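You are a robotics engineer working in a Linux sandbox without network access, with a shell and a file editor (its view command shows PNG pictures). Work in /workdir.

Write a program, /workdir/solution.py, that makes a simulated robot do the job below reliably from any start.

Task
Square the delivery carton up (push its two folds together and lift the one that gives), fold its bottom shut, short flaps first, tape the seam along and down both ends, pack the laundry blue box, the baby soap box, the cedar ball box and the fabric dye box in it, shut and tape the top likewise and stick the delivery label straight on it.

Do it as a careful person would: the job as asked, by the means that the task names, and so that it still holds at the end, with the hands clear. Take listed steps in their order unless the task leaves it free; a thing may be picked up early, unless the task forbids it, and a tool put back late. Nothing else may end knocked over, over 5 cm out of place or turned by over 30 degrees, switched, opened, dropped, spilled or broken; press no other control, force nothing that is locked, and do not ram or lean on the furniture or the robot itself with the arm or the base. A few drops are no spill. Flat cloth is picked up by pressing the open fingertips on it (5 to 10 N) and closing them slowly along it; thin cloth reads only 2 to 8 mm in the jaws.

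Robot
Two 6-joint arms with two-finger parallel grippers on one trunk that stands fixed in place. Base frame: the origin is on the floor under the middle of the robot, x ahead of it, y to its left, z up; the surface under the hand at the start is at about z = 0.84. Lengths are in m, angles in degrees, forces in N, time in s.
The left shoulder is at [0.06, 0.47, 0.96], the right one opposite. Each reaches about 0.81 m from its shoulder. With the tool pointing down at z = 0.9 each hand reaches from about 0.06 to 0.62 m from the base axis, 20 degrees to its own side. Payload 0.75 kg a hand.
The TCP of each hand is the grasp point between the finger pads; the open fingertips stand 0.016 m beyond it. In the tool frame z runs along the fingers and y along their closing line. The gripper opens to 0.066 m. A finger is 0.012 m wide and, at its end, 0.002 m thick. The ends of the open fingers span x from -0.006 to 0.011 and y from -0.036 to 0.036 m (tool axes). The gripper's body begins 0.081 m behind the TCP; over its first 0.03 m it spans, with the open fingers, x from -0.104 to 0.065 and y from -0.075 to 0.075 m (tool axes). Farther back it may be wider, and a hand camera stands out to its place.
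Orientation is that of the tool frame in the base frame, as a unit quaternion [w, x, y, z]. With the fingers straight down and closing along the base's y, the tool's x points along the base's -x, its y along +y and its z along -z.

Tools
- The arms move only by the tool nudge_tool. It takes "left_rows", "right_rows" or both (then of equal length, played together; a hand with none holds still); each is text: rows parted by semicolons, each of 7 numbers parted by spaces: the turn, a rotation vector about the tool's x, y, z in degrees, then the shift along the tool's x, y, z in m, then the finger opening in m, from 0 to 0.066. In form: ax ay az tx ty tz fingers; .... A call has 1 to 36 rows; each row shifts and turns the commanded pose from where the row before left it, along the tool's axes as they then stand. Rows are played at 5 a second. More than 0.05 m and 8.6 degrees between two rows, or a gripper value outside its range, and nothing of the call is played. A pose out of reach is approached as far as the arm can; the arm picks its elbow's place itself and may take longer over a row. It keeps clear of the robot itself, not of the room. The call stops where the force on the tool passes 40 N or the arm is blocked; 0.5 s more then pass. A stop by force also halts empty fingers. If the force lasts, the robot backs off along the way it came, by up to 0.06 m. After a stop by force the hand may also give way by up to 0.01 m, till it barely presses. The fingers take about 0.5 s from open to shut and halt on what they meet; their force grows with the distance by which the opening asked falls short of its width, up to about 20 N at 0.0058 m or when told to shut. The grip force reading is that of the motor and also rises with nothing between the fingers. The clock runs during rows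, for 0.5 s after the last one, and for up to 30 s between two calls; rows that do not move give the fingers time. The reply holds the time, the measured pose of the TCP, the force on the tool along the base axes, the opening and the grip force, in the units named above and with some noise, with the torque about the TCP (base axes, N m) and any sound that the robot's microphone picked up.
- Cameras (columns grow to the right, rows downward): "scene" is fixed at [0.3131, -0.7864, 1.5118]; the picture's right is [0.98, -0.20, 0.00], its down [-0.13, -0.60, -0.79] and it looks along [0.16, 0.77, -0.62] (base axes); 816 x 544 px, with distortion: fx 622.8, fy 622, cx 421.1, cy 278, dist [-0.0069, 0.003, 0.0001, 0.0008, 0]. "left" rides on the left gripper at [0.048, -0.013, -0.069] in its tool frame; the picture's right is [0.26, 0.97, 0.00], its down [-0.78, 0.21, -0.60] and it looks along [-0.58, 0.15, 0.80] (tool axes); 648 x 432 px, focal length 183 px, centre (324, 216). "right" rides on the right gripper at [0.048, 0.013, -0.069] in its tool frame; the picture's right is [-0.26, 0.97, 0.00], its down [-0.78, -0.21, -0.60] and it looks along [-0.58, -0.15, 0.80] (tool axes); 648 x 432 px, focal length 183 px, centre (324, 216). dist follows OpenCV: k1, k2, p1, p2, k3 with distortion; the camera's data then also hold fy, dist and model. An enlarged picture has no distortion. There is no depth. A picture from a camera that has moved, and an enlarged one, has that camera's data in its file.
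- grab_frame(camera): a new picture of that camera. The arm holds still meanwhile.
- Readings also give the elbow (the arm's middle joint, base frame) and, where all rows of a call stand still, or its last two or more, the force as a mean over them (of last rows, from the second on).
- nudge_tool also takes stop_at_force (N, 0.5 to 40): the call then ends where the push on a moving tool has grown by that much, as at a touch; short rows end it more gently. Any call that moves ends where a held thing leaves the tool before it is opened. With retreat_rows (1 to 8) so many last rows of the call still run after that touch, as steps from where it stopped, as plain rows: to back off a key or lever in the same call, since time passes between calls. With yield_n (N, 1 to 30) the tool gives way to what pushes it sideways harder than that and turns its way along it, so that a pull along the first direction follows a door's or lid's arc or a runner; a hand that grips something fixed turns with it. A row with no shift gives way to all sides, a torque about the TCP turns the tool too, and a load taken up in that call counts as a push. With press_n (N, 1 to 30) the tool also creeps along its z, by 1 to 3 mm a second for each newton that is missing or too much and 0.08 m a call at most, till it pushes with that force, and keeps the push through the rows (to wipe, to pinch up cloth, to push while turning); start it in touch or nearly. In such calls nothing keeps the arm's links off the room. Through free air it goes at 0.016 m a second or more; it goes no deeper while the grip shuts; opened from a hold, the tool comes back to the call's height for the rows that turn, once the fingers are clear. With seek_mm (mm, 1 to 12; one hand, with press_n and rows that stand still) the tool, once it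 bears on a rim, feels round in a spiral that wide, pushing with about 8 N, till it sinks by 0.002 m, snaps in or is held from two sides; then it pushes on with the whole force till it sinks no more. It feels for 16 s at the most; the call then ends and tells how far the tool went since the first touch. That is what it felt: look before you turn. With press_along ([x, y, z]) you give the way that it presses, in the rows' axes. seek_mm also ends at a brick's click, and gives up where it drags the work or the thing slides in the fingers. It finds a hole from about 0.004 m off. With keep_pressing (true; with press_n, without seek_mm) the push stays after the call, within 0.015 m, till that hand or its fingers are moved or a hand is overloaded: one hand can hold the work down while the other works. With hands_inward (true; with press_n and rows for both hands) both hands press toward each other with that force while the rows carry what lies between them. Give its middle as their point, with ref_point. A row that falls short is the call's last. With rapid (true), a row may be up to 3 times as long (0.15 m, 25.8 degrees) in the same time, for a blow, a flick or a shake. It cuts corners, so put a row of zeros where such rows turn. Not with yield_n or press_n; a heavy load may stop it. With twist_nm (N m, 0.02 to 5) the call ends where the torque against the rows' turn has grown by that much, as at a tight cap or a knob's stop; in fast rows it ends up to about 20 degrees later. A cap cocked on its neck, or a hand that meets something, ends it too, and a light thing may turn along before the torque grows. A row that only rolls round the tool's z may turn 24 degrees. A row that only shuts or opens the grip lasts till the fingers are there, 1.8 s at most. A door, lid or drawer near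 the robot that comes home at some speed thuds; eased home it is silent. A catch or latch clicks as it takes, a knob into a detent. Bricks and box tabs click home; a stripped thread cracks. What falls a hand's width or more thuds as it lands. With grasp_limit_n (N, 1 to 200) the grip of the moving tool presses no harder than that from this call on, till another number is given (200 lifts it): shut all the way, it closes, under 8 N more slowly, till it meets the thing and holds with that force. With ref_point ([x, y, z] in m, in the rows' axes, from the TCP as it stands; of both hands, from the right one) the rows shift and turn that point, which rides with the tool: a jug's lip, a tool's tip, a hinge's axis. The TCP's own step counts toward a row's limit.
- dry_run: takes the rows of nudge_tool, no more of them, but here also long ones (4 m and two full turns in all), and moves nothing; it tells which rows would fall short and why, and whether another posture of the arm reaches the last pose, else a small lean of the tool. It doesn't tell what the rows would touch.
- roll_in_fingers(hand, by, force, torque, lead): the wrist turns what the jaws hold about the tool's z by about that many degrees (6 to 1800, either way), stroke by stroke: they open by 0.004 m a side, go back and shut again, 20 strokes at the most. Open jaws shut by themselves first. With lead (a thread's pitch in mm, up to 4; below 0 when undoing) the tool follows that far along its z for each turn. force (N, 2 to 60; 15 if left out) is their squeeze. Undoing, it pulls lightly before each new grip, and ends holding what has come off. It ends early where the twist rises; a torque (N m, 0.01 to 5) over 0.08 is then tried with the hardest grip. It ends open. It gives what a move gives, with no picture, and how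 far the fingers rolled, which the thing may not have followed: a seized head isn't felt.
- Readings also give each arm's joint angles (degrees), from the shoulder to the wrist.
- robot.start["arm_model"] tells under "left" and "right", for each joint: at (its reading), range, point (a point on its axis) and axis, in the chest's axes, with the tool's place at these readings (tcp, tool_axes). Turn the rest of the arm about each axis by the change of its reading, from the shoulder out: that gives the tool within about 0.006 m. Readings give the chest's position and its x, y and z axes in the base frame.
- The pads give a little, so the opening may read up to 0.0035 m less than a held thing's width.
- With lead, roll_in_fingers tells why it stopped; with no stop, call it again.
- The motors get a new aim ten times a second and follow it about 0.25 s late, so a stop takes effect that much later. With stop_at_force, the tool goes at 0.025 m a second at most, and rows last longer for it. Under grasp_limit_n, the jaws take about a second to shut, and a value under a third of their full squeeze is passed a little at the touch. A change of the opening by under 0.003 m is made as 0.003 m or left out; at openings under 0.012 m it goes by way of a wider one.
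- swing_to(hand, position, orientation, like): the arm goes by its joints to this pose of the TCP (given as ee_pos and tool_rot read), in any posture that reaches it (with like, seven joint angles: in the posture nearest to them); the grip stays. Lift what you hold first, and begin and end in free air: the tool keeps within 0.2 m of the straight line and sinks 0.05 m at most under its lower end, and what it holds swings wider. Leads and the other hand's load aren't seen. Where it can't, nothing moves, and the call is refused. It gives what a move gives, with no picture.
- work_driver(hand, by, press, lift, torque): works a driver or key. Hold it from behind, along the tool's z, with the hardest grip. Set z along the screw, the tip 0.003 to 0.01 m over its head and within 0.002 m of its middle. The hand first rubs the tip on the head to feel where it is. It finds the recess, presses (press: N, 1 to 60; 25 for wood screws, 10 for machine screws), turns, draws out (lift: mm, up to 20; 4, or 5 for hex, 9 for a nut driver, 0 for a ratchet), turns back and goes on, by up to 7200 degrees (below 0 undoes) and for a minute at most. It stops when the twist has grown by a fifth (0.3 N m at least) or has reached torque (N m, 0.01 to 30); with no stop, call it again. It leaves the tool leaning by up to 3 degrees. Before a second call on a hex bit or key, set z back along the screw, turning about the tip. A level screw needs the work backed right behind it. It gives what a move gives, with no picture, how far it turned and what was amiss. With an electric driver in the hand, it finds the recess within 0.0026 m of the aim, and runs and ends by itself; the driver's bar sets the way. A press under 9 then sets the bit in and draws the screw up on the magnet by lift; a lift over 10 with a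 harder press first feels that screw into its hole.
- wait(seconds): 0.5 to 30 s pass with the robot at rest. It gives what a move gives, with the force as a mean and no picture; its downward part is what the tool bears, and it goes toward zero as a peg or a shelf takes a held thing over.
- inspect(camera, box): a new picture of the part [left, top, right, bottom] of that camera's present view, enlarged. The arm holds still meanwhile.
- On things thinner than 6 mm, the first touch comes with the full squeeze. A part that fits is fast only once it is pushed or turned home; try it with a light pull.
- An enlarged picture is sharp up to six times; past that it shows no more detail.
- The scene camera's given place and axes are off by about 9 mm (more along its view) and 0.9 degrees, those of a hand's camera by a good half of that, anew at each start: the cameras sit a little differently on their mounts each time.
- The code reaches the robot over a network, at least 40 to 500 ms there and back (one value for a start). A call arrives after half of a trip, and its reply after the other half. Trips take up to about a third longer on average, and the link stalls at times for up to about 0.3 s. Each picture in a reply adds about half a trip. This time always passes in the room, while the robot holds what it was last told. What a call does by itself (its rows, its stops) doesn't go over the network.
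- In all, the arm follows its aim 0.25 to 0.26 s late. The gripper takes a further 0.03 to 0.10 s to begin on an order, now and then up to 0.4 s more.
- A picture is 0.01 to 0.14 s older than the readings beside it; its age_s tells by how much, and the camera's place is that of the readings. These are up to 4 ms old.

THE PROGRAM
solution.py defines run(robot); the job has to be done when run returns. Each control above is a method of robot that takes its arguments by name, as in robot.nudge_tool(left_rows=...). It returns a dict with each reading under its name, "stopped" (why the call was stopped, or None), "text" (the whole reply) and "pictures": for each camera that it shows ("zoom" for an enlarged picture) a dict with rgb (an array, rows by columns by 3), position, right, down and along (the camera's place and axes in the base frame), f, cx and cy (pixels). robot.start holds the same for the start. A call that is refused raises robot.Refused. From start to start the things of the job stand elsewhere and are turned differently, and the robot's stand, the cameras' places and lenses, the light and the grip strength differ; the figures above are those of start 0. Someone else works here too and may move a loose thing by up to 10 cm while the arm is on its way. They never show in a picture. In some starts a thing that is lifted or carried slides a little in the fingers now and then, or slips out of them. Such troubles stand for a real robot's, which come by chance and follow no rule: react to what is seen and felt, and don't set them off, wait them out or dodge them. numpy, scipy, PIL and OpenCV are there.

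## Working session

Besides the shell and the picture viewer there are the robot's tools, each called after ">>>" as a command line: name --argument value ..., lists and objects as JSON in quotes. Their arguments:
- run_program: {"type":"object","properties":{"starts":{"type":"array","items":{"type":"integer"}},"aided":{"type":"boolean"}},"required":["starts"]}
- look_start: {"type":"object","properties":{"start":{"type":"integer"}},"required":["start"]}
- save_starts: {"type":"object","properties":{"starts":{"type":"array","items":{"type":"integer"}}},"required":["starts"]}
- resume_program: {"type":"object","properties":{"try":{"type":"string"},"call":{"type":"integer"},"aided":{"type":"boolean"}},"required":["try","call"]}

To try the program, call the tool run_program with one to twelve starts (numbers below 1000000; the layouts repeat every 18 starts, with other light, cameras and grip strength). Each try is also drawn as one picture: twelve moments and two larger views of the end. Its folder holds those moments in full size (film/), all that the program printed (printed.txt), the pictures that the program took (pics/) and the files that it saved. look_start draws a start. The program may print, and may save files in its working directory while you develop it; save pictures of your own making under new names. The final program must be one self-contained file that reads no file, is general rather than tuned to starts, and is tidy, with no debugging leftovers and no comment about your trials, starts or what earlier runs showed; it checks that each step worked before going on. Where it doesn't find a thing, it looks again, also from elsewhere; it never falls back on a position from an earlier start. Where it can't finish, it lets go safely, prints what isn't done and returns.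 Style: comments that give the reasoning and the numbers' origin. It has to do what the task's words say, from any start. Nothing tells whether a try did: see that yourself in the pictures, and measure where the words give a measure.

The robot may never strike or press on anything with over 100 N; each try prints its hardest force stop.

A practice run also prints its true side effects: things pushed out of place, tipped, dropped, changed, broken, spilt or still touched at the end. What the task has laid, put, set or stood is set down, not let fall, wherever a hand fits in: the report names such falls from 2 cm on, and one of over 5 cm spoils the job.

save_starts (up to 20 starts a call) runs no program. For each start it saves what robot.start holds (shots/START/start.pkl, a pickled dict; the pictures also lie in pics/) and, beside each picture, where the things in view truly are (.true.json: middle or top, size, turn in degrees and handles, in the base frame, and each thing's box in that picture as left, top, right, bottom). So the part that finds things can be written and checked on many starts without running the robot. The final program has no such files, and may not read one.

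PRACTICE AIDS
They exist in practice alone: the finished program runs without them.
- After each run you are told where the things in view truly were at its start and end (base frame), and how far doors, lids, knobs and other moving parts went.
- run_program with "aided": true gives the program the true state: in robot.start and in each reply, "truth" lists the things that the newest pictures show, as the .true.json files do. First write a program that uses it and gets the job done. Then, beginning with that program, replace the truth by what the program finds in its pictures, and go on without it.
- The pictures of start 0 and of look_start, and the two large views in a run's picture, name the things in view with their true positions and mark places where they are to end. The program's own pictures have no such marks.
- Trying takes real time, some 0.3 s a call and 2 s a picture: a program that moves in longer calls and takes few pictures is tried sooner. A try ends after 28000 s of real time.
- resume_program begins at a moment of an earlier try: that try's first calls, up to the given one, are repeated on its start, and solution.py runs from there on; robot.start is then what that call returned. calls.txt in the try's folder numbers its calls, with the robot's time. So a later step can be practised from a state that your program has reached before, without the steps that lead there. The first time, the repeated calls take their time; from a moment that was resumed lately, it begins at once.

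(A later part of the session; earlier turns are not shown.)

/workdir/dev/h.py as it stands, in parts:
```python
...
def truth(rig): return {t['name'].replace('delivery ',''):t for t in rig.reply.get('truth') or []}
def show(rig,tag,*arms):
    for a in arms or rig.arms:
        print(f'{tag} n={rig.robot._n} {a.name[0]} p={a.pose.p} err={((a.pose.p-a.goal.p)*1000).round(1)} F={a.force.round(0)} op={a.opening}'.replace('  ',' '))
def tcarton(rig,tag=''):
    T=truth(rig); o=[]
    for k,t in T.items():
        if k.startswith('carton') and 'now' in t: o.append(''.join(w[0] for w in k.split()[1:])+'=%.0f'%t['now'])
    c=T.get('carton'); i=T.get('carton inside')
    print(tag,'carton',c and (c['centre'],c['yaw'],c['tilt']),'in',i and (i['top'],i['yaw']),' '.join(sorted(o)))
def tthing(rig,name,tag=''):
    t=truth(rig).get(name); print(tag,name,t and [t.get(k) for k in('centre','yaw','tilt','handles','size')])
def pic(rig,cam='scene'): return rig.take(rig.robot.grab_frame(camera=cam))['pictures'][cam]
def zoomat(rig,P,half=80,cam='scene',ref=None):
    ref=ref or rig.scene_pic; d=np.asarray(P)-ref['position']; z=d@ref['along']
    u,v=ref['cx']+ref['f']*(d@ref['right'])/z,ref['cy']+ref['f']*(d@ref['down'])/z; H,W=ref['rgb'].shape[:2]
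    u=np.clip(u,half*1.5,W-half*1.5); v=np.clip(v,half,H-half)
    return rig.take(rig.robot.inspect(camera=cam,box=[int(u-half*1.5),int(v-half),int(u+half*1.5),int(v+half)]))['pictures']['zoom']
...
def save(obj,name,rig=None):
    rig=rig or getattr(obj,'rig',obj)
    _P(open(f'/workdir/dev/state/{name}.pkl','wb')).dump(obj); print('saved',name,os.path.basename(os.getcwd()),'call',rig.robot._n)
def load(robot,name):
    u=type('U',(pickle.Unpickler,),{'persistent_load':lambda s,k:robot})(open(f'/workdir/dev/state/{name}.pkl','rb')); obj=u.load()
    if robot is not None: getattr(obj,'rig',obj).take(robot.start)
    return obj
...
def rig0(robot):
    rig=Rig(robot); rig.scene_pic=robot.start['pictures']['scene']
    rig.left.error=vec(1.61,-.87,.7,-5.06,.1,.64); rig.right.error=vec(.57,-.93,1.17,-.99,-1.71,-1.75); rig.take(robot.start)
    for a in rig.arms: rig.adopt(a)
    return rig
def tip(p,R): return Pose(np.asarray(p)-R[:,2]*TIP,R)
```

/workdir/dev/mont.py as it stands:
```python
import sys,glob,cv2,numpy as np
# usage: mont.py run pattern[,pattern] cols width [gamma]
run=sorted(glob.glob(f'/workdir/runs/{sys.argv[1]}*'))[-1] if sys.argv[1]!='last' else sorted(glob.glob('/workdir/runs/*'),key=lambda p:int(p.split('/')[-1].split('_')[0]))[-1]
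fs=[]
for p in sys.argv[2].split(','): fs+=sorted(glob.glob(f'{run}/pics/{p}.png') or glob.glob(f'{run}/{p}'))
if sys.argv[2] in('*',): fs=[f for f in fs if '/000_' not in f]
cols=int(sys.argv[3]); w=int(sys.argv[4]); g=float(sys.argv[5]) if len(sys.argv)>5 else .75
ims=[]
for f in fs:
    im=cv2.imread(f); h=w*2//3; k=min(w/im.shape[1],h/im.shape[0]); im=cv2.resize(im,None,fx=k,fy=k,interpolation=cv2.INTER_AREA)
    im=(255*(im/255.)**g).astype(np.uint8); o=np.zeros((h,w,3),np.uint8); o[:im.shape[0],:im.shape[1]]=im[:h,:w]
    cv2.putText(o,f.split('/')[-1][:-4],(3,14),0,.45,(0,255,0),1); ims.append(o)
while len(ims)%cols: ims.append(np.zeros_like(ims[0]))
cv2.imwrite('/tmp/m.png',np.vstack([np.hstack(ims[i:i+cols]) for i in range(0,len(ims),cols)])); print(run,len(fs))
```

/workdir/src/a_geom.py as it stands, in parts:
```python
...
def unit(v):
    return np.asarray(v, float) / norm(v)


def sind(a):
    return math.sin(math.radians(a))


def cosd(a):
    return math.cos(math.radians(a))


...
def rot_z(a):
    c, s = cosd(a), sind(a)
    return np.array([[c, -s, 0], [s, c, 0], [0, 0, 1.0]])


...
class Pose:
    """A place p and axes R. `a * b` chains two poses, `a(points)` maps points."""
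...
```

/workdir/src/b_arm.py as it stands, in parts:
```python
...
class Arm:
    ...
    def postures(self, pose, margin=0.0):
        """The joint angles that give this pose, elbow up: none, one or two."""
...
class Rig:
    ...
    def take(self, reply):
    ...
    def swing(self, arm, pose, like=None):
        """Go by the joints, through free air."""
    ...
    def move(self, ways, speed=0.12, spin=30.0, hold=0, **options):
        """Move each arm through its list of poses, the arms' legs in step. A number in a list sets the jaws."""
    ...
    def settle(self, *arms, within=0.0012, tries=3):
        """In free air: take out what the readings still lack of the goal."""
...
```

View /tmp/m1.png

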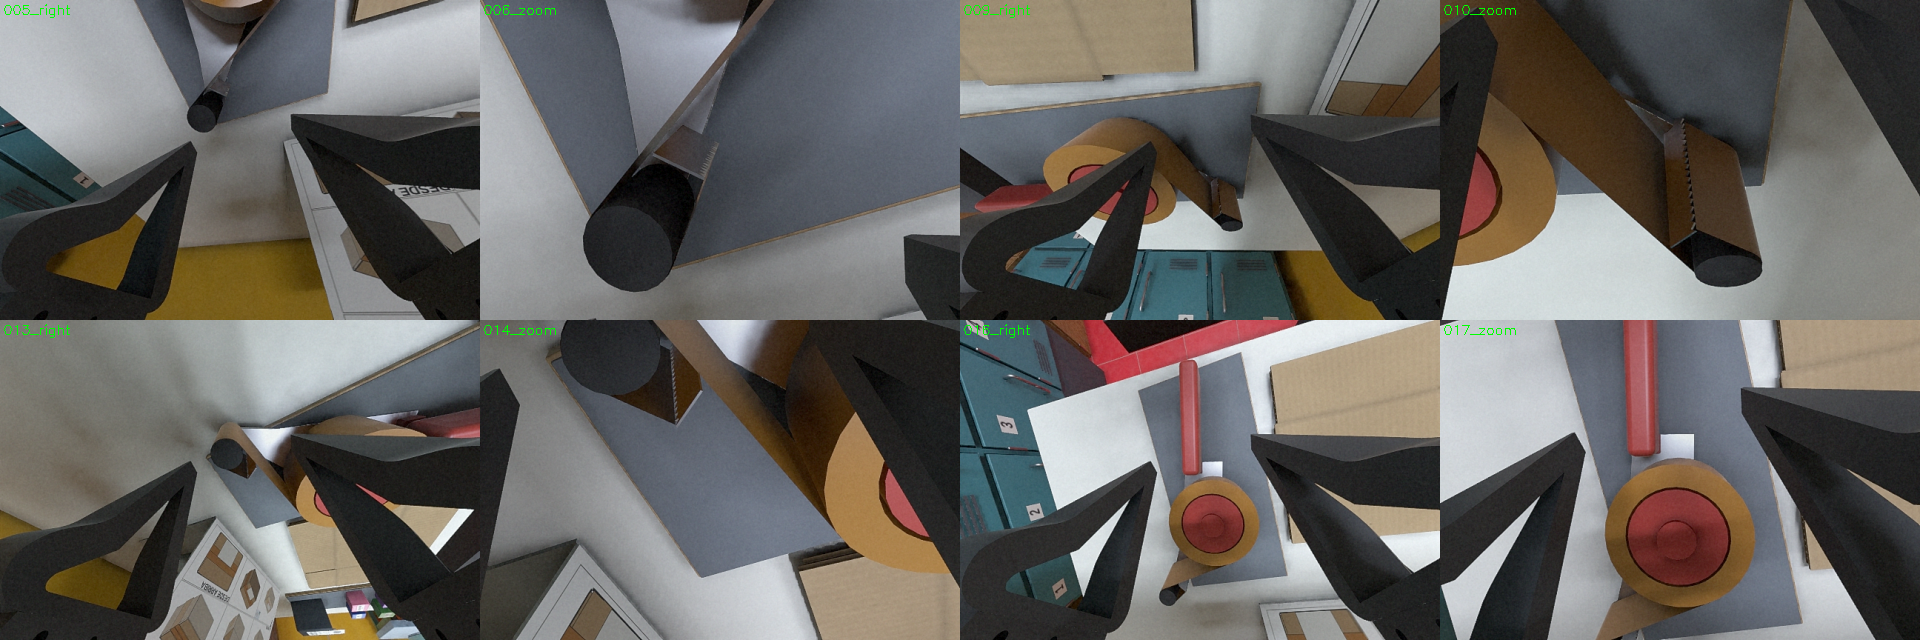

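View /tmp/m.png

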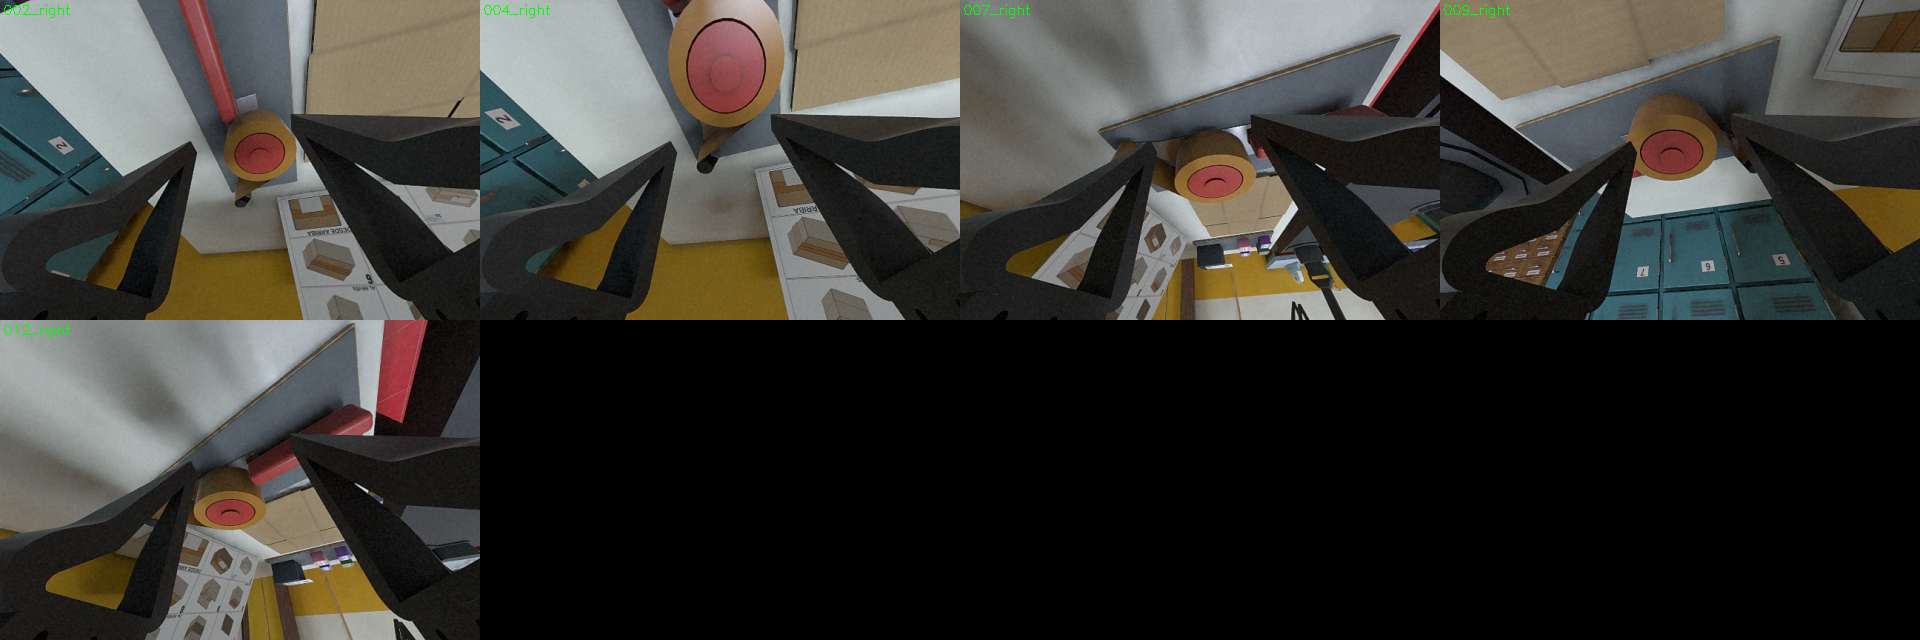

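```bash
cd /workdir
cat > solution.py <<'E'
import sys; sys.path.insert(0,'/workdir/dev')
from h import *
def run(robot):
    g=rig0(robot); L,R=g.arms
    G=Pose((.463,-.471,.88),rot_z(4))
    p=G((-.052,-.0165,-.004)); RR=aim(4,90)
    g.swing(R,Pose(p+.08*Z,RR)); g.settle(R); pic(g,'right'); print(truth(g)['red tape gun'])
    g.move({R:Pose(p,RR)},speed=.06); g.settle(R); show(g,'at',R); save(g,'gun_open')
    g.move({R:0.0},hold=4); show(g,'shut',R); print(g.reply['text'][:900]); pic(g,'right'); tthing(g,'red tape gun')
    g.move({R:Pose(p+.03*Z,RR)},speed=.04); show(g,'up',R); tthing(g,'red tape gun')
    g.move({R:Pose(p+.12*Z,RR)},speed=.06); show(g,'up',R); tthing(g,'red tape gun'); pic(g); pic(g,'right')
    g.take(robot.wait(seconds=5)); tthing(g,'red tape gun')
E
```

```text
(no output)
```

>>> run_program --starts '[0]' --aided true

```text
start 0: the program ran to its end; ended at 18 s after 12 calls; force stops 0; side effects: pc gun is still touched; picture: runs/016_start0/film.png
truly, at the start (base frame, m): laundry blue box middle [0.439, 0.193, 0.869], turned -89.0 degrees; delivery carton inside top [0.4, -0.115, 0.918], turned -90.0 degrees; baby soap box middle [0.442, 0.083, 0.868], turned -89.0 degrees; cedar ball box middle [0.354, 0.191, 0.87], turned -89.0 degrees; fabric dye box middle [0.357, 0.081, 0.867], turned -89.0 degrees; delivery label middle [0.566, 0.141, 0.926], turned -89.0 degrees; delivery carton left bottom flap middle [0.36, -0.08, 0.848], turned to 0.0 degrees (shut 90.0, open 0.0); goods board middle [0.486, 0.139, 0.845], turned -89.0 degrees; delivery carton front bottom flap middle [0.356, -0.115, 0.842], turned to 0.0 degrees (shut 90.0, open 0.0); delivery carton left wall middle [0.445, -0.08, 0.848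], turned to 2.0 degrees (shut 90.0, open 0.0); delivery carton back bottom flap middle [0.356, -0.265, 0.851], turned to 0.0 degrees (shut 90.0, open 0.0); label feeder middle [0.592, 0.142, 0.888], turned -89.0 degrees; delivery carton right bottom flap middle [0.36, -0.3, 0.844], turned to -0.0 degrees (shut 90.0, open 0.0); delivery carton back wall middle [0.445, -0.265, 0.851], turned to 178.0 degrees (shut 90.0, open 0.0); delivery carton left top flap middle [0.53, -0.08, 0.848], turned to 0.0 degrees (shut 90.0, open 0.0); delivery carton front top flap middle [0.534, -0.115, 0.842], turned to 0.0 degrees (shut 90.0, open 0.0)
truly, at the end (base frame, m): laundry blue box middle [0.439, 0.193, 0.869], turned -89.0 degrees; delivery carton inside top [0.4, -0.115, 0.918], turned -90.0 degrees; baby soap box middle [0.442, 0.083, 0.868], turned -89.0 degrees; cedar ball box middle [0.354, 0.191, 0.87], turned -89.0 degrees; fabric dye box middle [0.357, 0.081, 0.867], turned -89.0 degrees; delivery label middle [0.566, 0.141, 0.926], turned -89.0 degrees; red tape gun middle [0.46, -0.47, 0.961], turned 4.0 degrees; tape gun board middle [0.463, -0.473, 0.845], turned -86.0 degrees; delivery carton right wall middle [0.445, -0.3, 0.844], turned to 2.0 degrees (shut 90.0, open 0.0); delivery carton right bottom flap middle [0.36, -0.3, 0.844], turned to -0.0 degrees (shut 90.0, open 0.0); delivery carton back wall middle [0.445, -0.265, 0.851], turned to 178.0 degrees (shut 90.0, open 0.0); delivery carton back bottom flap middle [0.356, -0.265, 0.851], turned to 0.0 degrees (shut 90.0, open 0.0); goods board middle [0.486, 0.139, 0.845], turned -89.0 degrees; delivery carton back top flap middle [0.534, -0.265, 0.851], turned to 0.0 degrees (shut 90.0, open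 0.0); delivery carton left bottom flap middle [0.36, -0.08, 0.848], turned to 0.0 degrees (shut 90.0, open 0.0); label feeder middle [0.592, 0.142, 0.888], turned -89.0 degrees
truly, parts that move: delivery carton left bottom flap turns from 90 (shut) to 0 (open) degrees: 0 at the start, 0 to 0 on the way, 0 at the end; delivery carton front bottom flap turns from 90 (shut) to 0 (open) degrees: 0 at the start, 0 to 0 on the way, 0 at the end; delivery carton left wall turns from 90 (shut) to 0 (open) degrees: 2 at the start, 2 to 2 on the way, 2 at the end; delivery carton back bottom flap turns from 90 (shut) to 0 (open) degrees: 0 at the start, 0 to 0 on the way, 0 at the end; delivery carton right bottom flap turns from 90 (shut) to 0 (open) degrees: -0 at the start, -0 to -0 on the way, -0 at the end; delivery carton back wall turns from 90 (shut) to 0 (open) degrees: 178 at the start, 178 to 178 on the way, 178 at the end; delivery carton left top flap turns from 90 (shut) to 0 (open) degrees: 0 at the start, 0 to 0 on the way, 0 at the end; delivery carton front top flap turns from 90 (shut) to 0 (open) degrees: 0 at the start, 0 to 0 on the way, 0 at the end
{'name': 'red tape gun', 'centre': [0.463, -0.471, 0.88], 'size': [0.307, 0.125, 0.058], 'yaw': 4.0, 'tilt': 0, 'foot_top_z': [0.851, 0.909], 'handles': [[0.37, -0.494, 0.88]]}
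at n=6 r p=[ 0.412 -0.49  0.876] err=[-0.2 0.8 -0.4] F=[-3. 0. -7.] op=0.066
saved gun_open 016_start0 call 6
shut n=7 r p=[ 0.413 -0.49  0.877] err=[0.5 0.9 0.6] F=[-0. -1. -2.] op=0.0218
t: 8.0
left_ee_pos: [0.3156, 0.1606, 1.0628]
left_tool_rot: [-0.003, 0.001, 1.0, 0.004]
left_contact_force: [0.3, 1.0, -0.4]
left_mean force: [-0.19, 0.96, -0.26]
left_torque: [-0.04, 0.04, -0.03]
left_opening: 0.066
left_grip_force: 0.1
left_joint angles: [50.5, 8.6, 0.0, 78.5, -0.1, 93.5, 50.3]
left_elbow: [0.126, 0.3899, 1.248]
right_ee_pos: [0.413, -0.4908, 0.876]
right_tool_rot: [-0.012, -0.008, 1.0, 0.009]
right_contact_force: [0.3, -0.5, 0.3]
right_mean force: [-0.32, -0.71, -1.79]
right_torque: [-0.16, 0.01, 0.0]
right_opening: 0.0218
right_grip_force: 20.2
right_joint angles: [-3.9, 10.1, 0.0, 114.2, 1.1, 57.2, -5.5]
right_elbow: [0.171, -0.4781, 1.245]
right joints allow a turn about the tool's z of: [180.0, -170.0]
chest position: [0.0001, -0.0001, 0.9599]
chest axes: [[1.0, 0.0, 0.0], [0.0, 1.0, 0.0], [0.0, 0.0, 1.0]]
 red tape gun [[0.463, -0.471, 0.88], 4.0, 0, [[0.371, -0.494, 0.881]], [0.307, 0.125, 0.058]]
up n=9 r p=[ 0.41 -0.49  0.901] err=[-2.  0.9 -5. ] F=[ -1. -1. -12.] op=0.0218
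 red tape gun [[0.461, -0.47, 0.898], 5.0, 7, [[0.37, -0.494, 0.91]], [0.307, 0.125, 0.058]]
up n=10 r p=[ 0.412 -0.49  0.99 ] err=[-0.6 1.3 -6.2] F=[ 1. -0. -12.] op=0.0218
 red tape gun [[0.46, -0.47, 0.959], 4.0, 35, [[0.385, -0.492, 1.013]], [0.307, 0.125, 0.058]]
 red tape gun [[0.46, -0.47, 0.961], 4.0, 37, [[0.387, -0.492, 1.017]], [0.307, 0.125, 0.058]]
```

```bash
cd /workdir; python3 dev/mont.py last '*' 2 640 0.8
```

```text
/workdir/runs/016_start0 4
```

View /tmp/m.png

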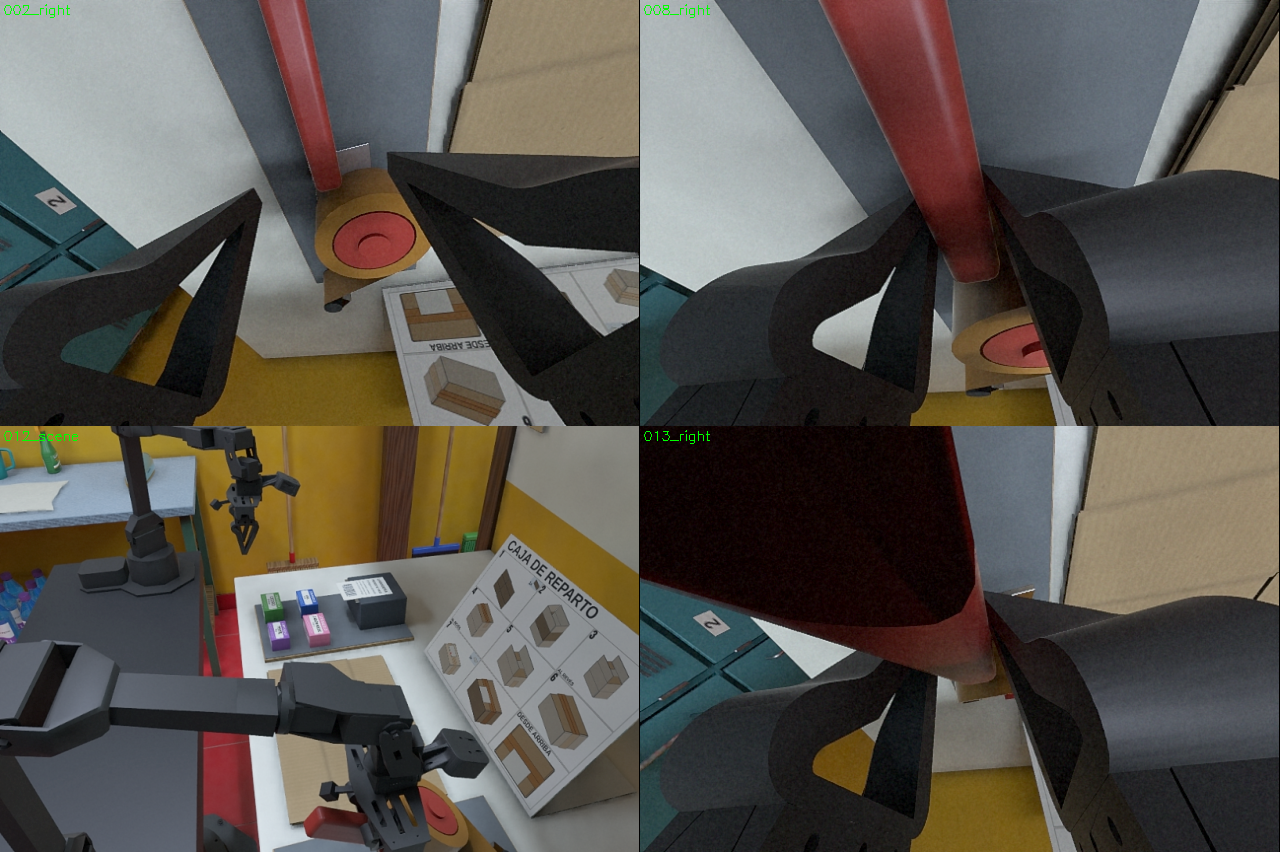

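```bash
cd /workdir; cat >> dev/h.py <<'E'
def tgun(rig,tag=''):
    t=truth(rig).get('red tape gun')
    if not t: print(tag,'gun unseen'); return
    a=rig.right; P=a.pose.inv(); print(tag,'gun',t['centre'],t['yaw'],t['tilt'],'in tool: c',(P(t['centre'])*1000).round(),'h',(P(t['handles'][0])*1000).round(),'op',a.opening)
E
cat > solution.py <<'E'
import sys; sys.path.insert(0,'/workdir/dev')
from h import *
def run(robot):
    g=load(robot,'gun_open'); L,R=g.arms
    RR=aim(4,90); p=R.goal.p
    g.move({R:0.0},hold=2)
    p=p+vec(-.14,0,0)
    g.move({R:Pose(p,RR)},speed=.06); tgun(g,'slid')
    g.move({R:0.05},hold=1)
    p=p+rot_z(4)@vec(-.02,0,0)
    g.move({R:[Pose(p,RR),Pose(p-.038*Z,RR)]},speed=.05); g.settle(R); show(g,'deep',R); tgun(g); pic(g,'right')
    g.move({R:0.0},hold=3); tgun(g,'shut'); pic(g,'right'); pic(g)
    R.load=(.35,vec(-.09,0,-.04))
    g.move({R:Pose(p+.12*Z,RR)},speed=.06); show(g,'up',R); tgun(g); pic(g); pic(g,'right')
    g.take(robot.wait(seconds=10)); tgun(g); save(g,'gun_deep')
E
```

```text
(no output)
```

>>> resume_program --try "016_start0" --call 5 --aided true

```text
start 0: the program ran to its end; ended at 32 s after 14 calls; force stops 0; side effects: pc gun is still touched; picture: runs/017_start0/film.png
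truly, at the start (base frame, m): laundry blue box middle [0.439, 0.193, 0.869], turned -89.0 degrees; delivery carton inside top [0.4, -0.115, 0.918], turned -90.0 degrees; baby soap box middle [0.442, 0.083, 0.868], turned -89.0 degrees; cedar ball box middle [0.354, 0.191, 0.87], turned -89.0 degrees; fabric dye box middle [0.357, 0.081, 0.867], turned -89.0 degrees; delivery label middle [0.566, 0.141, 0.926], turned -89.0 degrees; delivery carton left bottom flap middle [0.36, -0.08, 0.848], turned to 0.0 degrees (shut 90.0, open 0.0); goods board middle [0.486, 0.139, 0.845], turned -89.0 degrees; delivery carton front bottom flap middle [0.356, -0.115, 0.842], turned to 0.0 degrees (shut 90.0, open 0.0); delivery carton left wall middle [0.445, -0.08, 0.848], turned to 2.0 degrees (shut 90.0, open 0.0); delivery carton back bottom flap middle [0.356, -0.265, 0.851], turned to 0.0 degrees (shut 90.0, open 0.0); label feeder middle [0.592, 0.142, 0.888], turned -89.0 degrees; delivery carton right bottom flap middle [0.36, -0.3, 0.844], turned to -0.0 degrees (shut 90.0, open 0.0); delivery carton back wall middle [0.445, -0.265, 0.851], turned to 178.0 degrees (shut 90.0, open 0.0); delivery carton left top flap middle [0.53, -0.08, 0.848], turned to 0.0 degrees (shut 90.0, open 0.0); delivery carton front top flap middle [0.534, -0.115, 0.842], turned to 0.0 degrees (shut 90.0, open 0.0)
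truly, at the end (base frame, m): laundry blue box middle [0.439, 0.193, 0.869], turned -89.0 degrees; delivery carton inside top [0.4, -0.115, 0.918], turned -90.0 degrees; baby soap box middle [0.442, 0.083, 0.868], turned -89.0 degrees; cedar ball box middle [0.354, 0.191, 0.87], turned -89.0 degrees; fabric dye box middle [0.357, 0.081, 0.867], turned -89.0 degrees; delivery label middle [0.566, 0.141, 0.926], turned -89.0 degrees; red tape gun middle [0.326, -0.468, 1.027], turned 4.0 degrees; tape gun board middle [0.463, -0.473, 0.845], turned -86.0 degrees; delivery carton right bottom flap middle [0.36, -0.3, 0.844], turned to -0.0 degrees (shut 90.0, open 0.0); goods board middle [0.486, 0.139, 0.845], turned -89.0 degrees; delivery carton back bottom flap middle [0.356, -0.265, 0.851], turned to 0.0 degrees (shut 90.0, open 0.0); delivery carton left bottom flap middle [0.36, -0.08, 0.848], turned to 0.0 degrees (shut 90.0, open 0.0); delivery carton back wall middle [0.445, -0.265, 0.851], turned to 178.0 degrees (shut 90.0, open 0.0); label feeder middle [0.592, 0.142, 0.888], turned -89.0 degrees; delivery carton left wall middle [0.445, -0.08, 0.848], turned to 2.0 degrees (shut 90.0, open 0.0); delivery carton front bottom flap middle [0.356, -0.115, 0.842], turned to 0.0 degrees (shut 90.0, open 0.0)
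truly, parts that move: delivery carton left bottom flap turns from 90 (shut) to 0 (open) degrees: 0 at the start, 0 to 0 on the way, 0 at the end; delivery carton front bottom flap turns from 90 (shut) to 0 (open) degrees: 0 at the start, 0 to 0 on the way, 0 at the end; delivery carton left wall turns from 90 (shut) to 0 (open) degrees: 2 at the start, 2 to 2 on the way, 2 at the end; delivery carton back bottom flap turns from 90 (shut) to 0 (open) degrees: 0 at the start, 0 to 0 on the way, 0 at the end; delivery carton right bottom flap turns from 90 (shut) to 0 (open) degrees: -0 at the start, -0 to -0 on the way, -0 at the end; delivery carton back wall turns from 90 (shut) to 0 (open) degrees: 178 at the start, 178 to 178 on the way, 178 at the end; delivery carton left top flap turns from 90 (shut) to 0 (open) degrees: 0 at the start, 0 to 0 on the way, 0 at the end; delivery carton front top flap turns from 90 (shut) to 0 (open) degrees: 0 at the start, 0 to 0 on the way, 0 at the end
slid gun [0.323, -0.47, 0.88] 4.0 0 in tool: c [-51.  17.  -5.] h [43. -1. -6.] op 0.0218
deep n=7 r p=[ 0.253 -0.493 0.838] err=[ 0.3 -0.1 0. ] F=[-2. -1. -7.] op=0.0498
 gun [0.323, -0.47, 0.88] 4.0 0 in tool: c [-72.  17. -42.] h [ 22.  -0. -42.] op 0.0498
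shut gun [0.323, -0.47, 0.88] 4.0 0 in tool: c [-72.  18. -42.] h [ 22.  -1. -42.] op 0.0139
up n=12 r p=[ 0.253 -0.492 0.993] err=[ 0.8 0.3 -2.5] F=[ 2. -1. -13.] op=0.0137
 gun [0.326, -0.468, 1.023] 4.0 12 in tool: c [-74.  19. -30.] h [ 18.   1. -48.] op 0.0137
 gun [0.326, -0.468, 1.027] 4.0 12 in tool: c [-73.  19. -31.] h [ 18.   1. -49.] op 0.0137
saved gun_deep 017_start0 call 15
```

```bash
cd /workdir; head -8 runs/016_start0/calls.txt; python3 dev/mont.py last '*' 3 520 0.8
```

```text
1 2.1 s swing_to
2 2.1 s grab_frame
3 4.2 s nudge_tool
4 5.0 s nudge_tool
5 5.8 s nudge_tool
6 8.0 s nudge_tool
7 8.1 s grab_frame
8 9.5 s nudge_tool
/workdir/runs/017_start0 5
```

View /tmp/m.png

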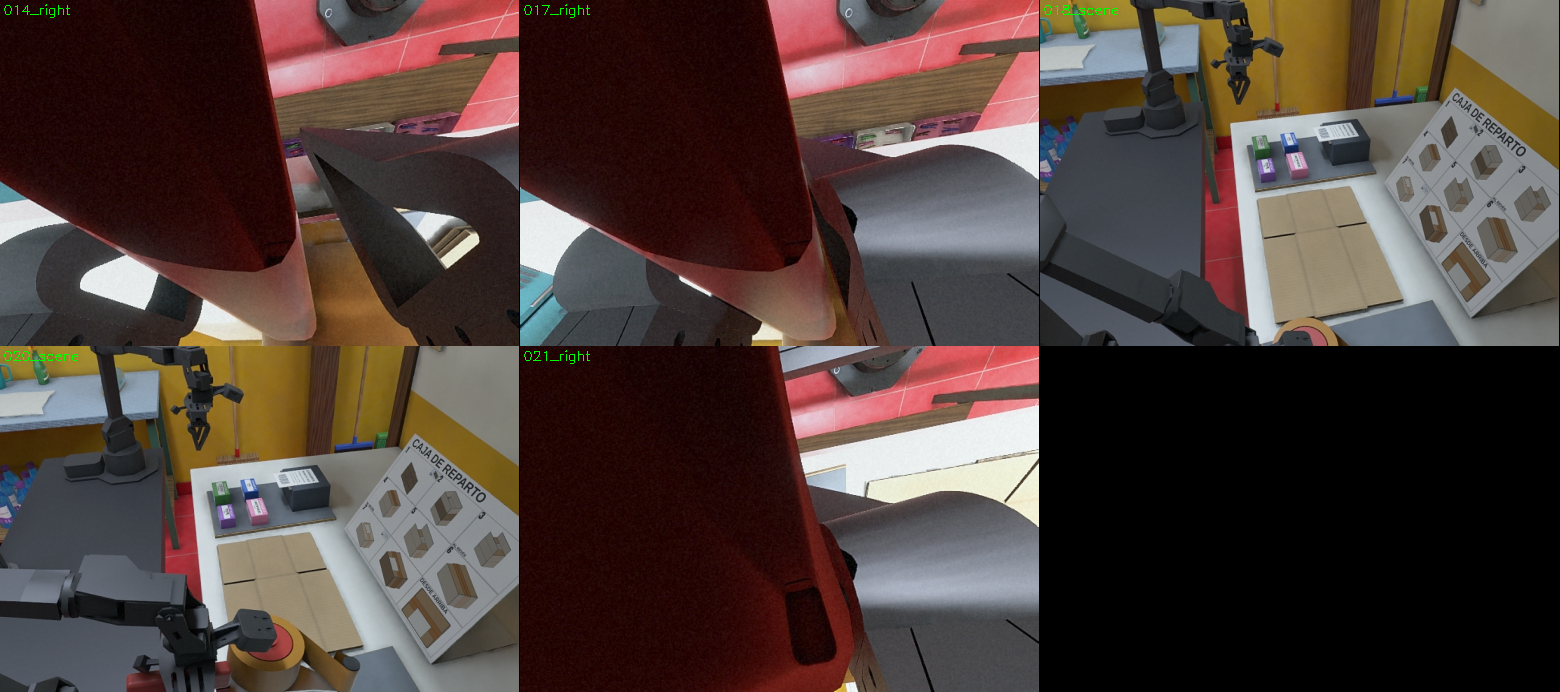

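```bash
cd /workdir; cat > solution.py <<'E'
import sys; sys.path.insert(0,'/workdir/dev')
from h import *
def run(robot):
    g=load(robot,'gun_deep'); L,R=g.arms
    g.move({R:Pose((.33,-.42,1.14),aim(20,90))},speed=.15); tgun(g,'up')
    # tool +x points to the handle's tail; nose down means +x up: roll 180
    for roll in (45,90,135,180):
        g.move({R:Pose((.40,-.30,1.18),aim(45,np.interp(roll,[0,90,180],[90,40,0]),roll))},speed=.15); tgun(g,str(roll)); print(R.q)
    pic(g); save(g,'gun_hang')
    for lam in (30,55,90,55,0,-55,0):
        g.move({R:Pose((.40,-.30,1.18),aim(45,0,180-lam))}); g.take(robot.wait(seconds=3)); tgun(g,str(lam))
        if lam==55: pic(g)
E
python3 - <<'E'
import sys; sys.path.insert(0,'/workdir/dev')
from h import *
R=Arm('right')
for roll in (0,45,90,135,180,-45,-90,-135):
    print(roll,R.postures(Pose((.40,-.30,1.18),aim(45,np.interp(abs(roll),[0,90,180],[90,40,0]),roll))))
print(aim(45,0,125)[:,0])
E
```

```text
0 [array([ 26.565,  10.371,  52.755,   0.   , 116.875, -18.435])]
45 [array([21.473, -8.056, 79.417,  9.742, 85.555, 22.704]), array([  21.473,   -8.056,   79.417, -170.258,  -85.555, -157.296])]
90 [array([ 14.905, -21.847, 102.647,  27.418,  56.53 ,  53.603]), array([  14.905,  -21.847,  102.647, -152.582,  -56.53 , -126.397])]
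135 [array([ 10.158, -28.247, 119.017,  58.296,  39.126,  70.137]), array([  10.158,  -28.247,  119.017, -121.704,  -39.126, -109.863])]
180 [array([  8.19 , -28.445, 132.356, 107.809,  39.   ,  67.542]), array([   8.19 ,  -28.445,  132.356,  -72.191,  -39.   , -112.458])]
-45 [array([ 21.473,  -8.056,  79.417,   9.742,  85.555, -67.296]), array([  21.473,   -8.056,   79.417, -170.258,  -85.555,  112.704])]
-90 [array([  14.905,  -21.847,  102.647,   27.418,   56.53 , -126.397]), array([  14.905,  -21.847,  102.647, -152.582,  -56.53 ,   53.603])]
-135 [array([ 10.158, -28.247, 119.017,  58.296,  39.126, 160.137]), array([  10.158,  -28.247,  119.017, -121.704,  -39.126,  -19.863])]
[-0.579  0.579  0.574]
```

>>> resume_program --try "017_start0" --call 19 --aided true

```text
start 0: the program ran to its end; ended at 84 s after 22 calls; force stops 0; side effects: pc gun is still touched; picture: runs/018_start0/film.png
truly, at the start (base frame, m): laundry blue box middle [0.439, 0.193, 0.869], turned -89.0 degrees; delivery carton inside top [0.4, -0.115, 0.918], turned -90.0 degrees; baby soap box middle [0.442, 0.083, 0.868], turned -89.0 degrees; cedar ball box middle [0.354, 0.191, 0.87], turned -89.0 degrees; fabric dye box middle [0.357, 0.081, 0.867], turned -89.0 degrees; delivery label middle [0.566, 0.141, 0.926], turned -89.0 degrees; delivery carton left bottom flap middle [0.36, -0.08, 0.848], turned to 0.0 degrees (shut 90.0, open 0.0); goods board middle [0.486, 0.139, 0.845], turned -89.0 degrees; delivery carton front bottom flap middle [0.356, -0.115, 0.842], turned to 0.0 degrees (shut 90.0, open 0.0); delivery carton left wall middle [0.445, -0.08, 0.848], turned to 2.0 degrees (shut 90.0, open 0.0); delivery carton back bottom flap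 middle [0.356, -0.265, 0.851], turned to 0.0 degrees (shut 90.0, open 0.0); label feeder middle [0.592, 0.142, 0.888], turned -89.0 degrees; delivery carton right bottom flap middle [0.36, -0.3, 0.844], turned to -0.0 degrees (shut 90.0, open 0.0); delivery carton back wall middle [0.445, -0.265, 0.851], turned to 178.0 degrees (shut 90.0, open 0.0); delivery carton left top flap middle [0.53, -0.08, 0.848], turned to 0.0 degrees (shut 90.0, open 0.0); delivery carton front top flap middle [0.534, -0.115, 0.842], turned to 0.0 degrees (shut 90.0, open 0.0)
truly, at the end (base frame, m): laundry blue box middle [0.439, 0.193, 0.869], turned -89.0 degrees; delivery carton inside top [0.4, -0.115, 0.918], turned -90.0 degrees; baby soap box middle [0.442, 0.083, 0.868], turned -89.0 degrees; cedar ball box middle [0.354, 0.191, 0.87], turned -89.0 degrees; fabric dye box middle [0.357, 0.081, 0.867], turned -89.0 degrees; delivery label middle [0.566, 0.141, 0.926], turned -89.0 degrees; red tape gun middle [0.396, -0.329, 1.106], turned 43.0 degrees; goods board middle [0.486, 0.139, 0.845], turned -89.0 degrees; delivery carton left bottom flap middle [0.36, -0.08, 0.848], turned to 0.0 degrees (shut 90.0, open 0.0); delivery carton back bottom flap middle [0.356, -0.265, 0.851], turned to 0.0 degrees (shut 90.0, open 0.0); delivery carton back wall middle [0.445, -0.265, 0.851], turned to 178.0 degrees (shut 90.0, open 0.0); label feeder middle [0.592, 0.142, 0.888], turned -89.0 degrees; delivery carton right bottom flap middle [0.36, -0.3, 0.844], turned to -0.0 degrees (shut 90.0, open 0.0); delivery carton right wall middle [0.445, -0.3, 0.844], turned to 2.0 degrees (shut 90.0, open 0.0); delivery carton left wall middle [0.445, -0.08, 0.848], turned to 2.0 degrees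 (shut 90.0, open 0.0); delivery carton back top flap middle [0.534, -0.265, 0.851], turned to 0.0 degrees (shut 90.0, open 0.0)
truly, parts that move: delivery carton left bottom flap turns from 90 (shut) to 0 (open) degrees: 0 at the start, 0 to 0 on the way, 0 at the end; delivery carton front bottom flap turns from 90 (shut) to 0 (open) degrees: 0 at the start, 0 to 0 on the way, 0 at the end; delivery carton left wall turns from 90 (shut) to 0 (open) degrees: 2 at the start, 2 to 2 on the way, 2 at the end; delivery carton back bottom flap turns from 90 (shut) to 0 (open) degrees: 0 at the start, 0 to 0 on the way, 0 at the end; delivery carton right bottom flap turns from 90 (shut) to 0 (open) degrees: -0 at the start, -0 to -0 on the way, -0 at the end; delivery carton back wall turns from 90 (shut) to 0 (open) degrees: 178 at the start, 178 to 178 on the way, 178 at the end; delivery carton left top flap turns from 90 (shut) to 0 (open) degrees: 0 at the start, 0 to 0 on the way, 0 at the end; delivery carton front top flap turns from 90 (shut) to 0 (open) degrees: 0 at the start, 0 to 0 on the way, 0 at the end
up gun [0.393, -0.378, 1.167] 20.0 12 in tool: c [-75.  19. -29.] h [ 17.   1. -48.] op 0.0137
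45 gun [0.463, -0.289, 1.224] 2.0 12 in tool: c [-73.  20. -22.] h [ 17.   2. -44.] op 0.0146
[21.77 -7.63 79.47  9.61 85.59 23.25]
90 gun [0.45, -0.354, 1.205] -35.0 45 in tool: c [-72.  21. -22.] h [ 18.   3. -45.] op 0.0146
[ 14.57 -21.43 102.77  27.81  56.89  53.65]
135 gun [0.423, -0.369, 1.149] -48.0 75 in tool: c [-71.  21. -22.] h [ 20.   3. -44.] op 0.0144
[ 10.07 -27.83 119.17  58.41  39.29  70.75]
180 gun [0.399, -0.329, 1.106] 45.0 102 in tool: c [-70.  19. -21.] h [ 21.   2. -44.] op 0.0144
[  8.27 -28.03 132.37 107.41  38.59  67.95]
saved gun_hang 018_start0 call 7
30 gun [0.421, -0.351, 1.124] -20.0 98 in tool: c [-70.  20. -21.] h [ 20.   2. -44.] op 0.0144
55 gun [0.434, -0.364, 1.149] -30.0 93 in tool: c [-72.  20. -21.] h [ 19.   2. -44.] op 0.0144
90 gun [0.436, -0.366, 1.194] -32.0 85 in tool: c [-72.  20. -21.] h [ 19.   3. -43.] op 0.0144
55 gun [0.433, -0.365, 1.15] -30.0 93 in tool: c [-71.  20. -22.] h [ 20.   2. -43.] op 0.0146
0 gun [0.396, -0.329, 1.105] 49.0 102 in tool: c [-71.  19. -22.] h [ 20.   2. -44.] op 0.0146
-55 gun [0.35, -0.283, 1.119] 119.0 101 in tool: c [-71.  19. -22.] h [ 19.  -1. -43.] op 0.0146
0 gun [0.396, -0.329, 1.106] 43.0 103 in tool: c [-71.  20. -22.] h [ 20.   1. -44.] op 0.0146
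```

```bash
cd /workdir; python3 dev/mont.py last '*' 2 700 0.8
```

```text
/workdir/runs/018_start0 3
```

View /tmp/m.png

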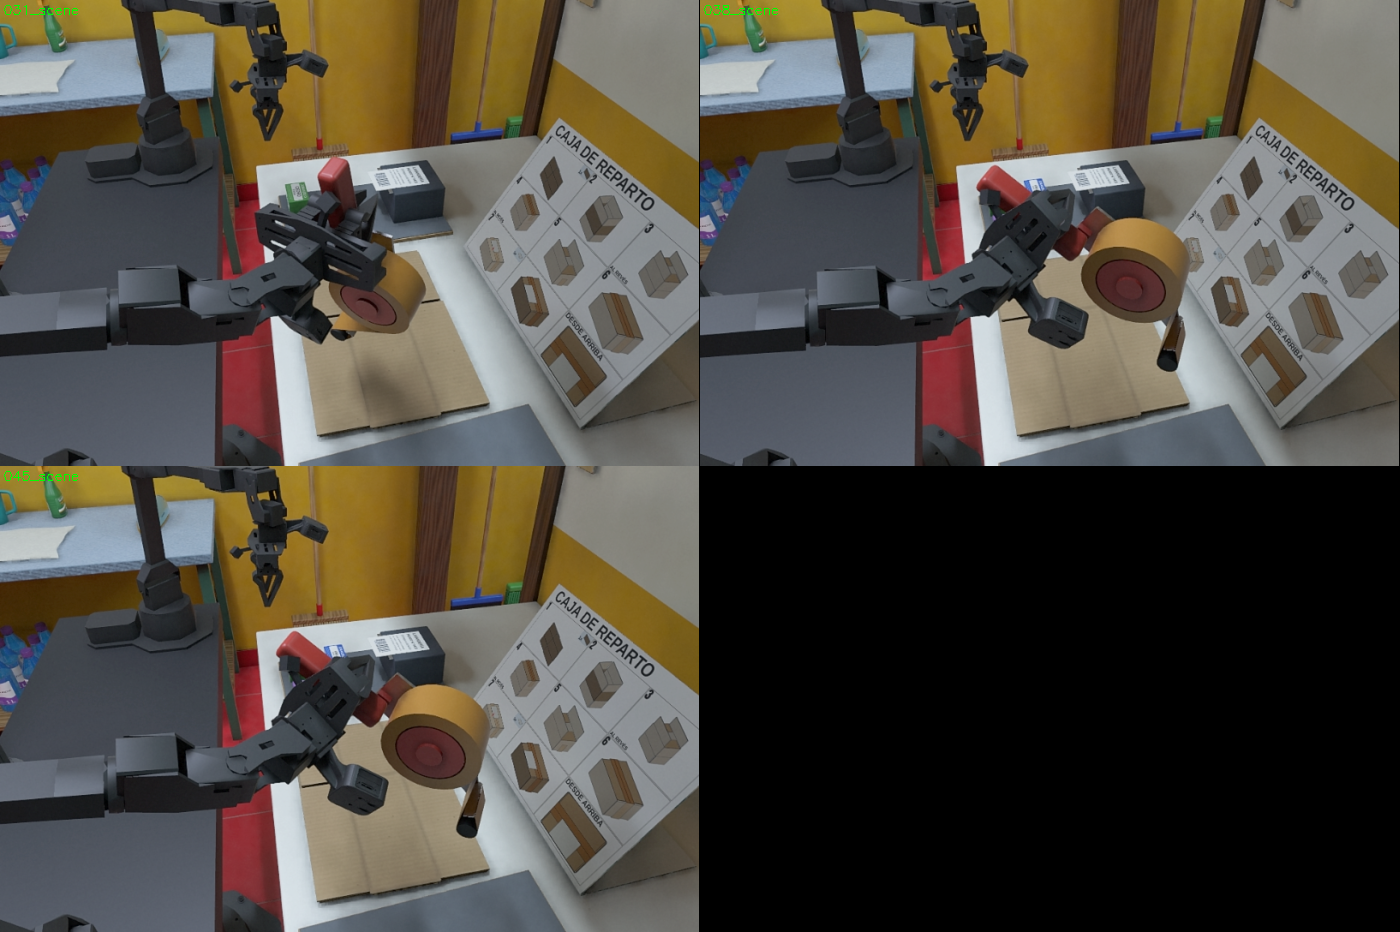

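```bash
cd /workdir
cat >> dev/h.py <<'E'
ROLLER=vec(.141,-.0495,0)
def gun_in_tool(rig):
    t=truth(rig)['red tape gun']; P=rig.right.pose.inv(); c=P(t['centre']); h=P(t['handles'][0])
    u=unit(c-h-.0165*Y); w=unit(np.cross(u,Y)); return Pose(c,np.column_stack([u,np.cross(w,u),w]))
def gun_at(p,saz,lam):
    s=rot_z(saz)@X; u=-cosd(lam)*Z-sind(lam)*s; v=-cosd(lam)*s+sind(lam)*Z; R=np.column_stack([u,v,np.cross(u,v)])
    return Pose(np.asarray(p)-R@ROLLER,R)
E
cat > solution.py <<'E'
import sys; sys.path.insert(0,'/workdir/dev')
from h import *
def run(robot):
    g=load(robot,'gun_hang'); L,R=g.arms
    G=gun_in_tool(g); print(G.p,G.R); T=lambda p,lam:gun_at(p,150,lam)*G.inv()
    RL=aim(-55,45,0); a=vec(.35,-.05,.8495)
    g.swing(L,tip(a+.08*Z,RL)); g.move({L:(tip(a+.02*Z,RL),0.0)}); g.move({L:tip(a-.012*Z,RL)},speed=.04)
    s=rot_z(150)@X; p=vec(.55,-.30,.8525+.0125)
    g.move({R:T(p+.06*Z,30)}); g.move({R:T(p+.01*Z,30)},speed=.05); g.settle(R); tgun(g); save(g,'tape_flat')
    def look(tag):
        t=truth(g)['red tape gun']; show(g,tag,R); tgun(g); print([k for k in truth(g) if 'tape' in k], [l for l in g.reply['text'].split('\n') if ':' not in l or 'sound' in l or 'hear' in l])
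    for d in (.002,-.002,-.006): g.move({R:T(p+d*Z,30)},speed=.02); look(str(d))
    zoomat(g,p,60)
    for k in (.03,.07,.12): g.move({R:T(p-.006*Z+k*s,30)},speed=.04); look(str(k)); tcarton(g); zoomat(g,p+k/2*s,70)
    g.move({R:T(p+.04*Z+.14*s,30)},speed=.04); look('lift'); zoomat(g,p+.07*s,80); pic(g,'left'); save(g,'tape_flat2')
E
```

```text
(no output)
```

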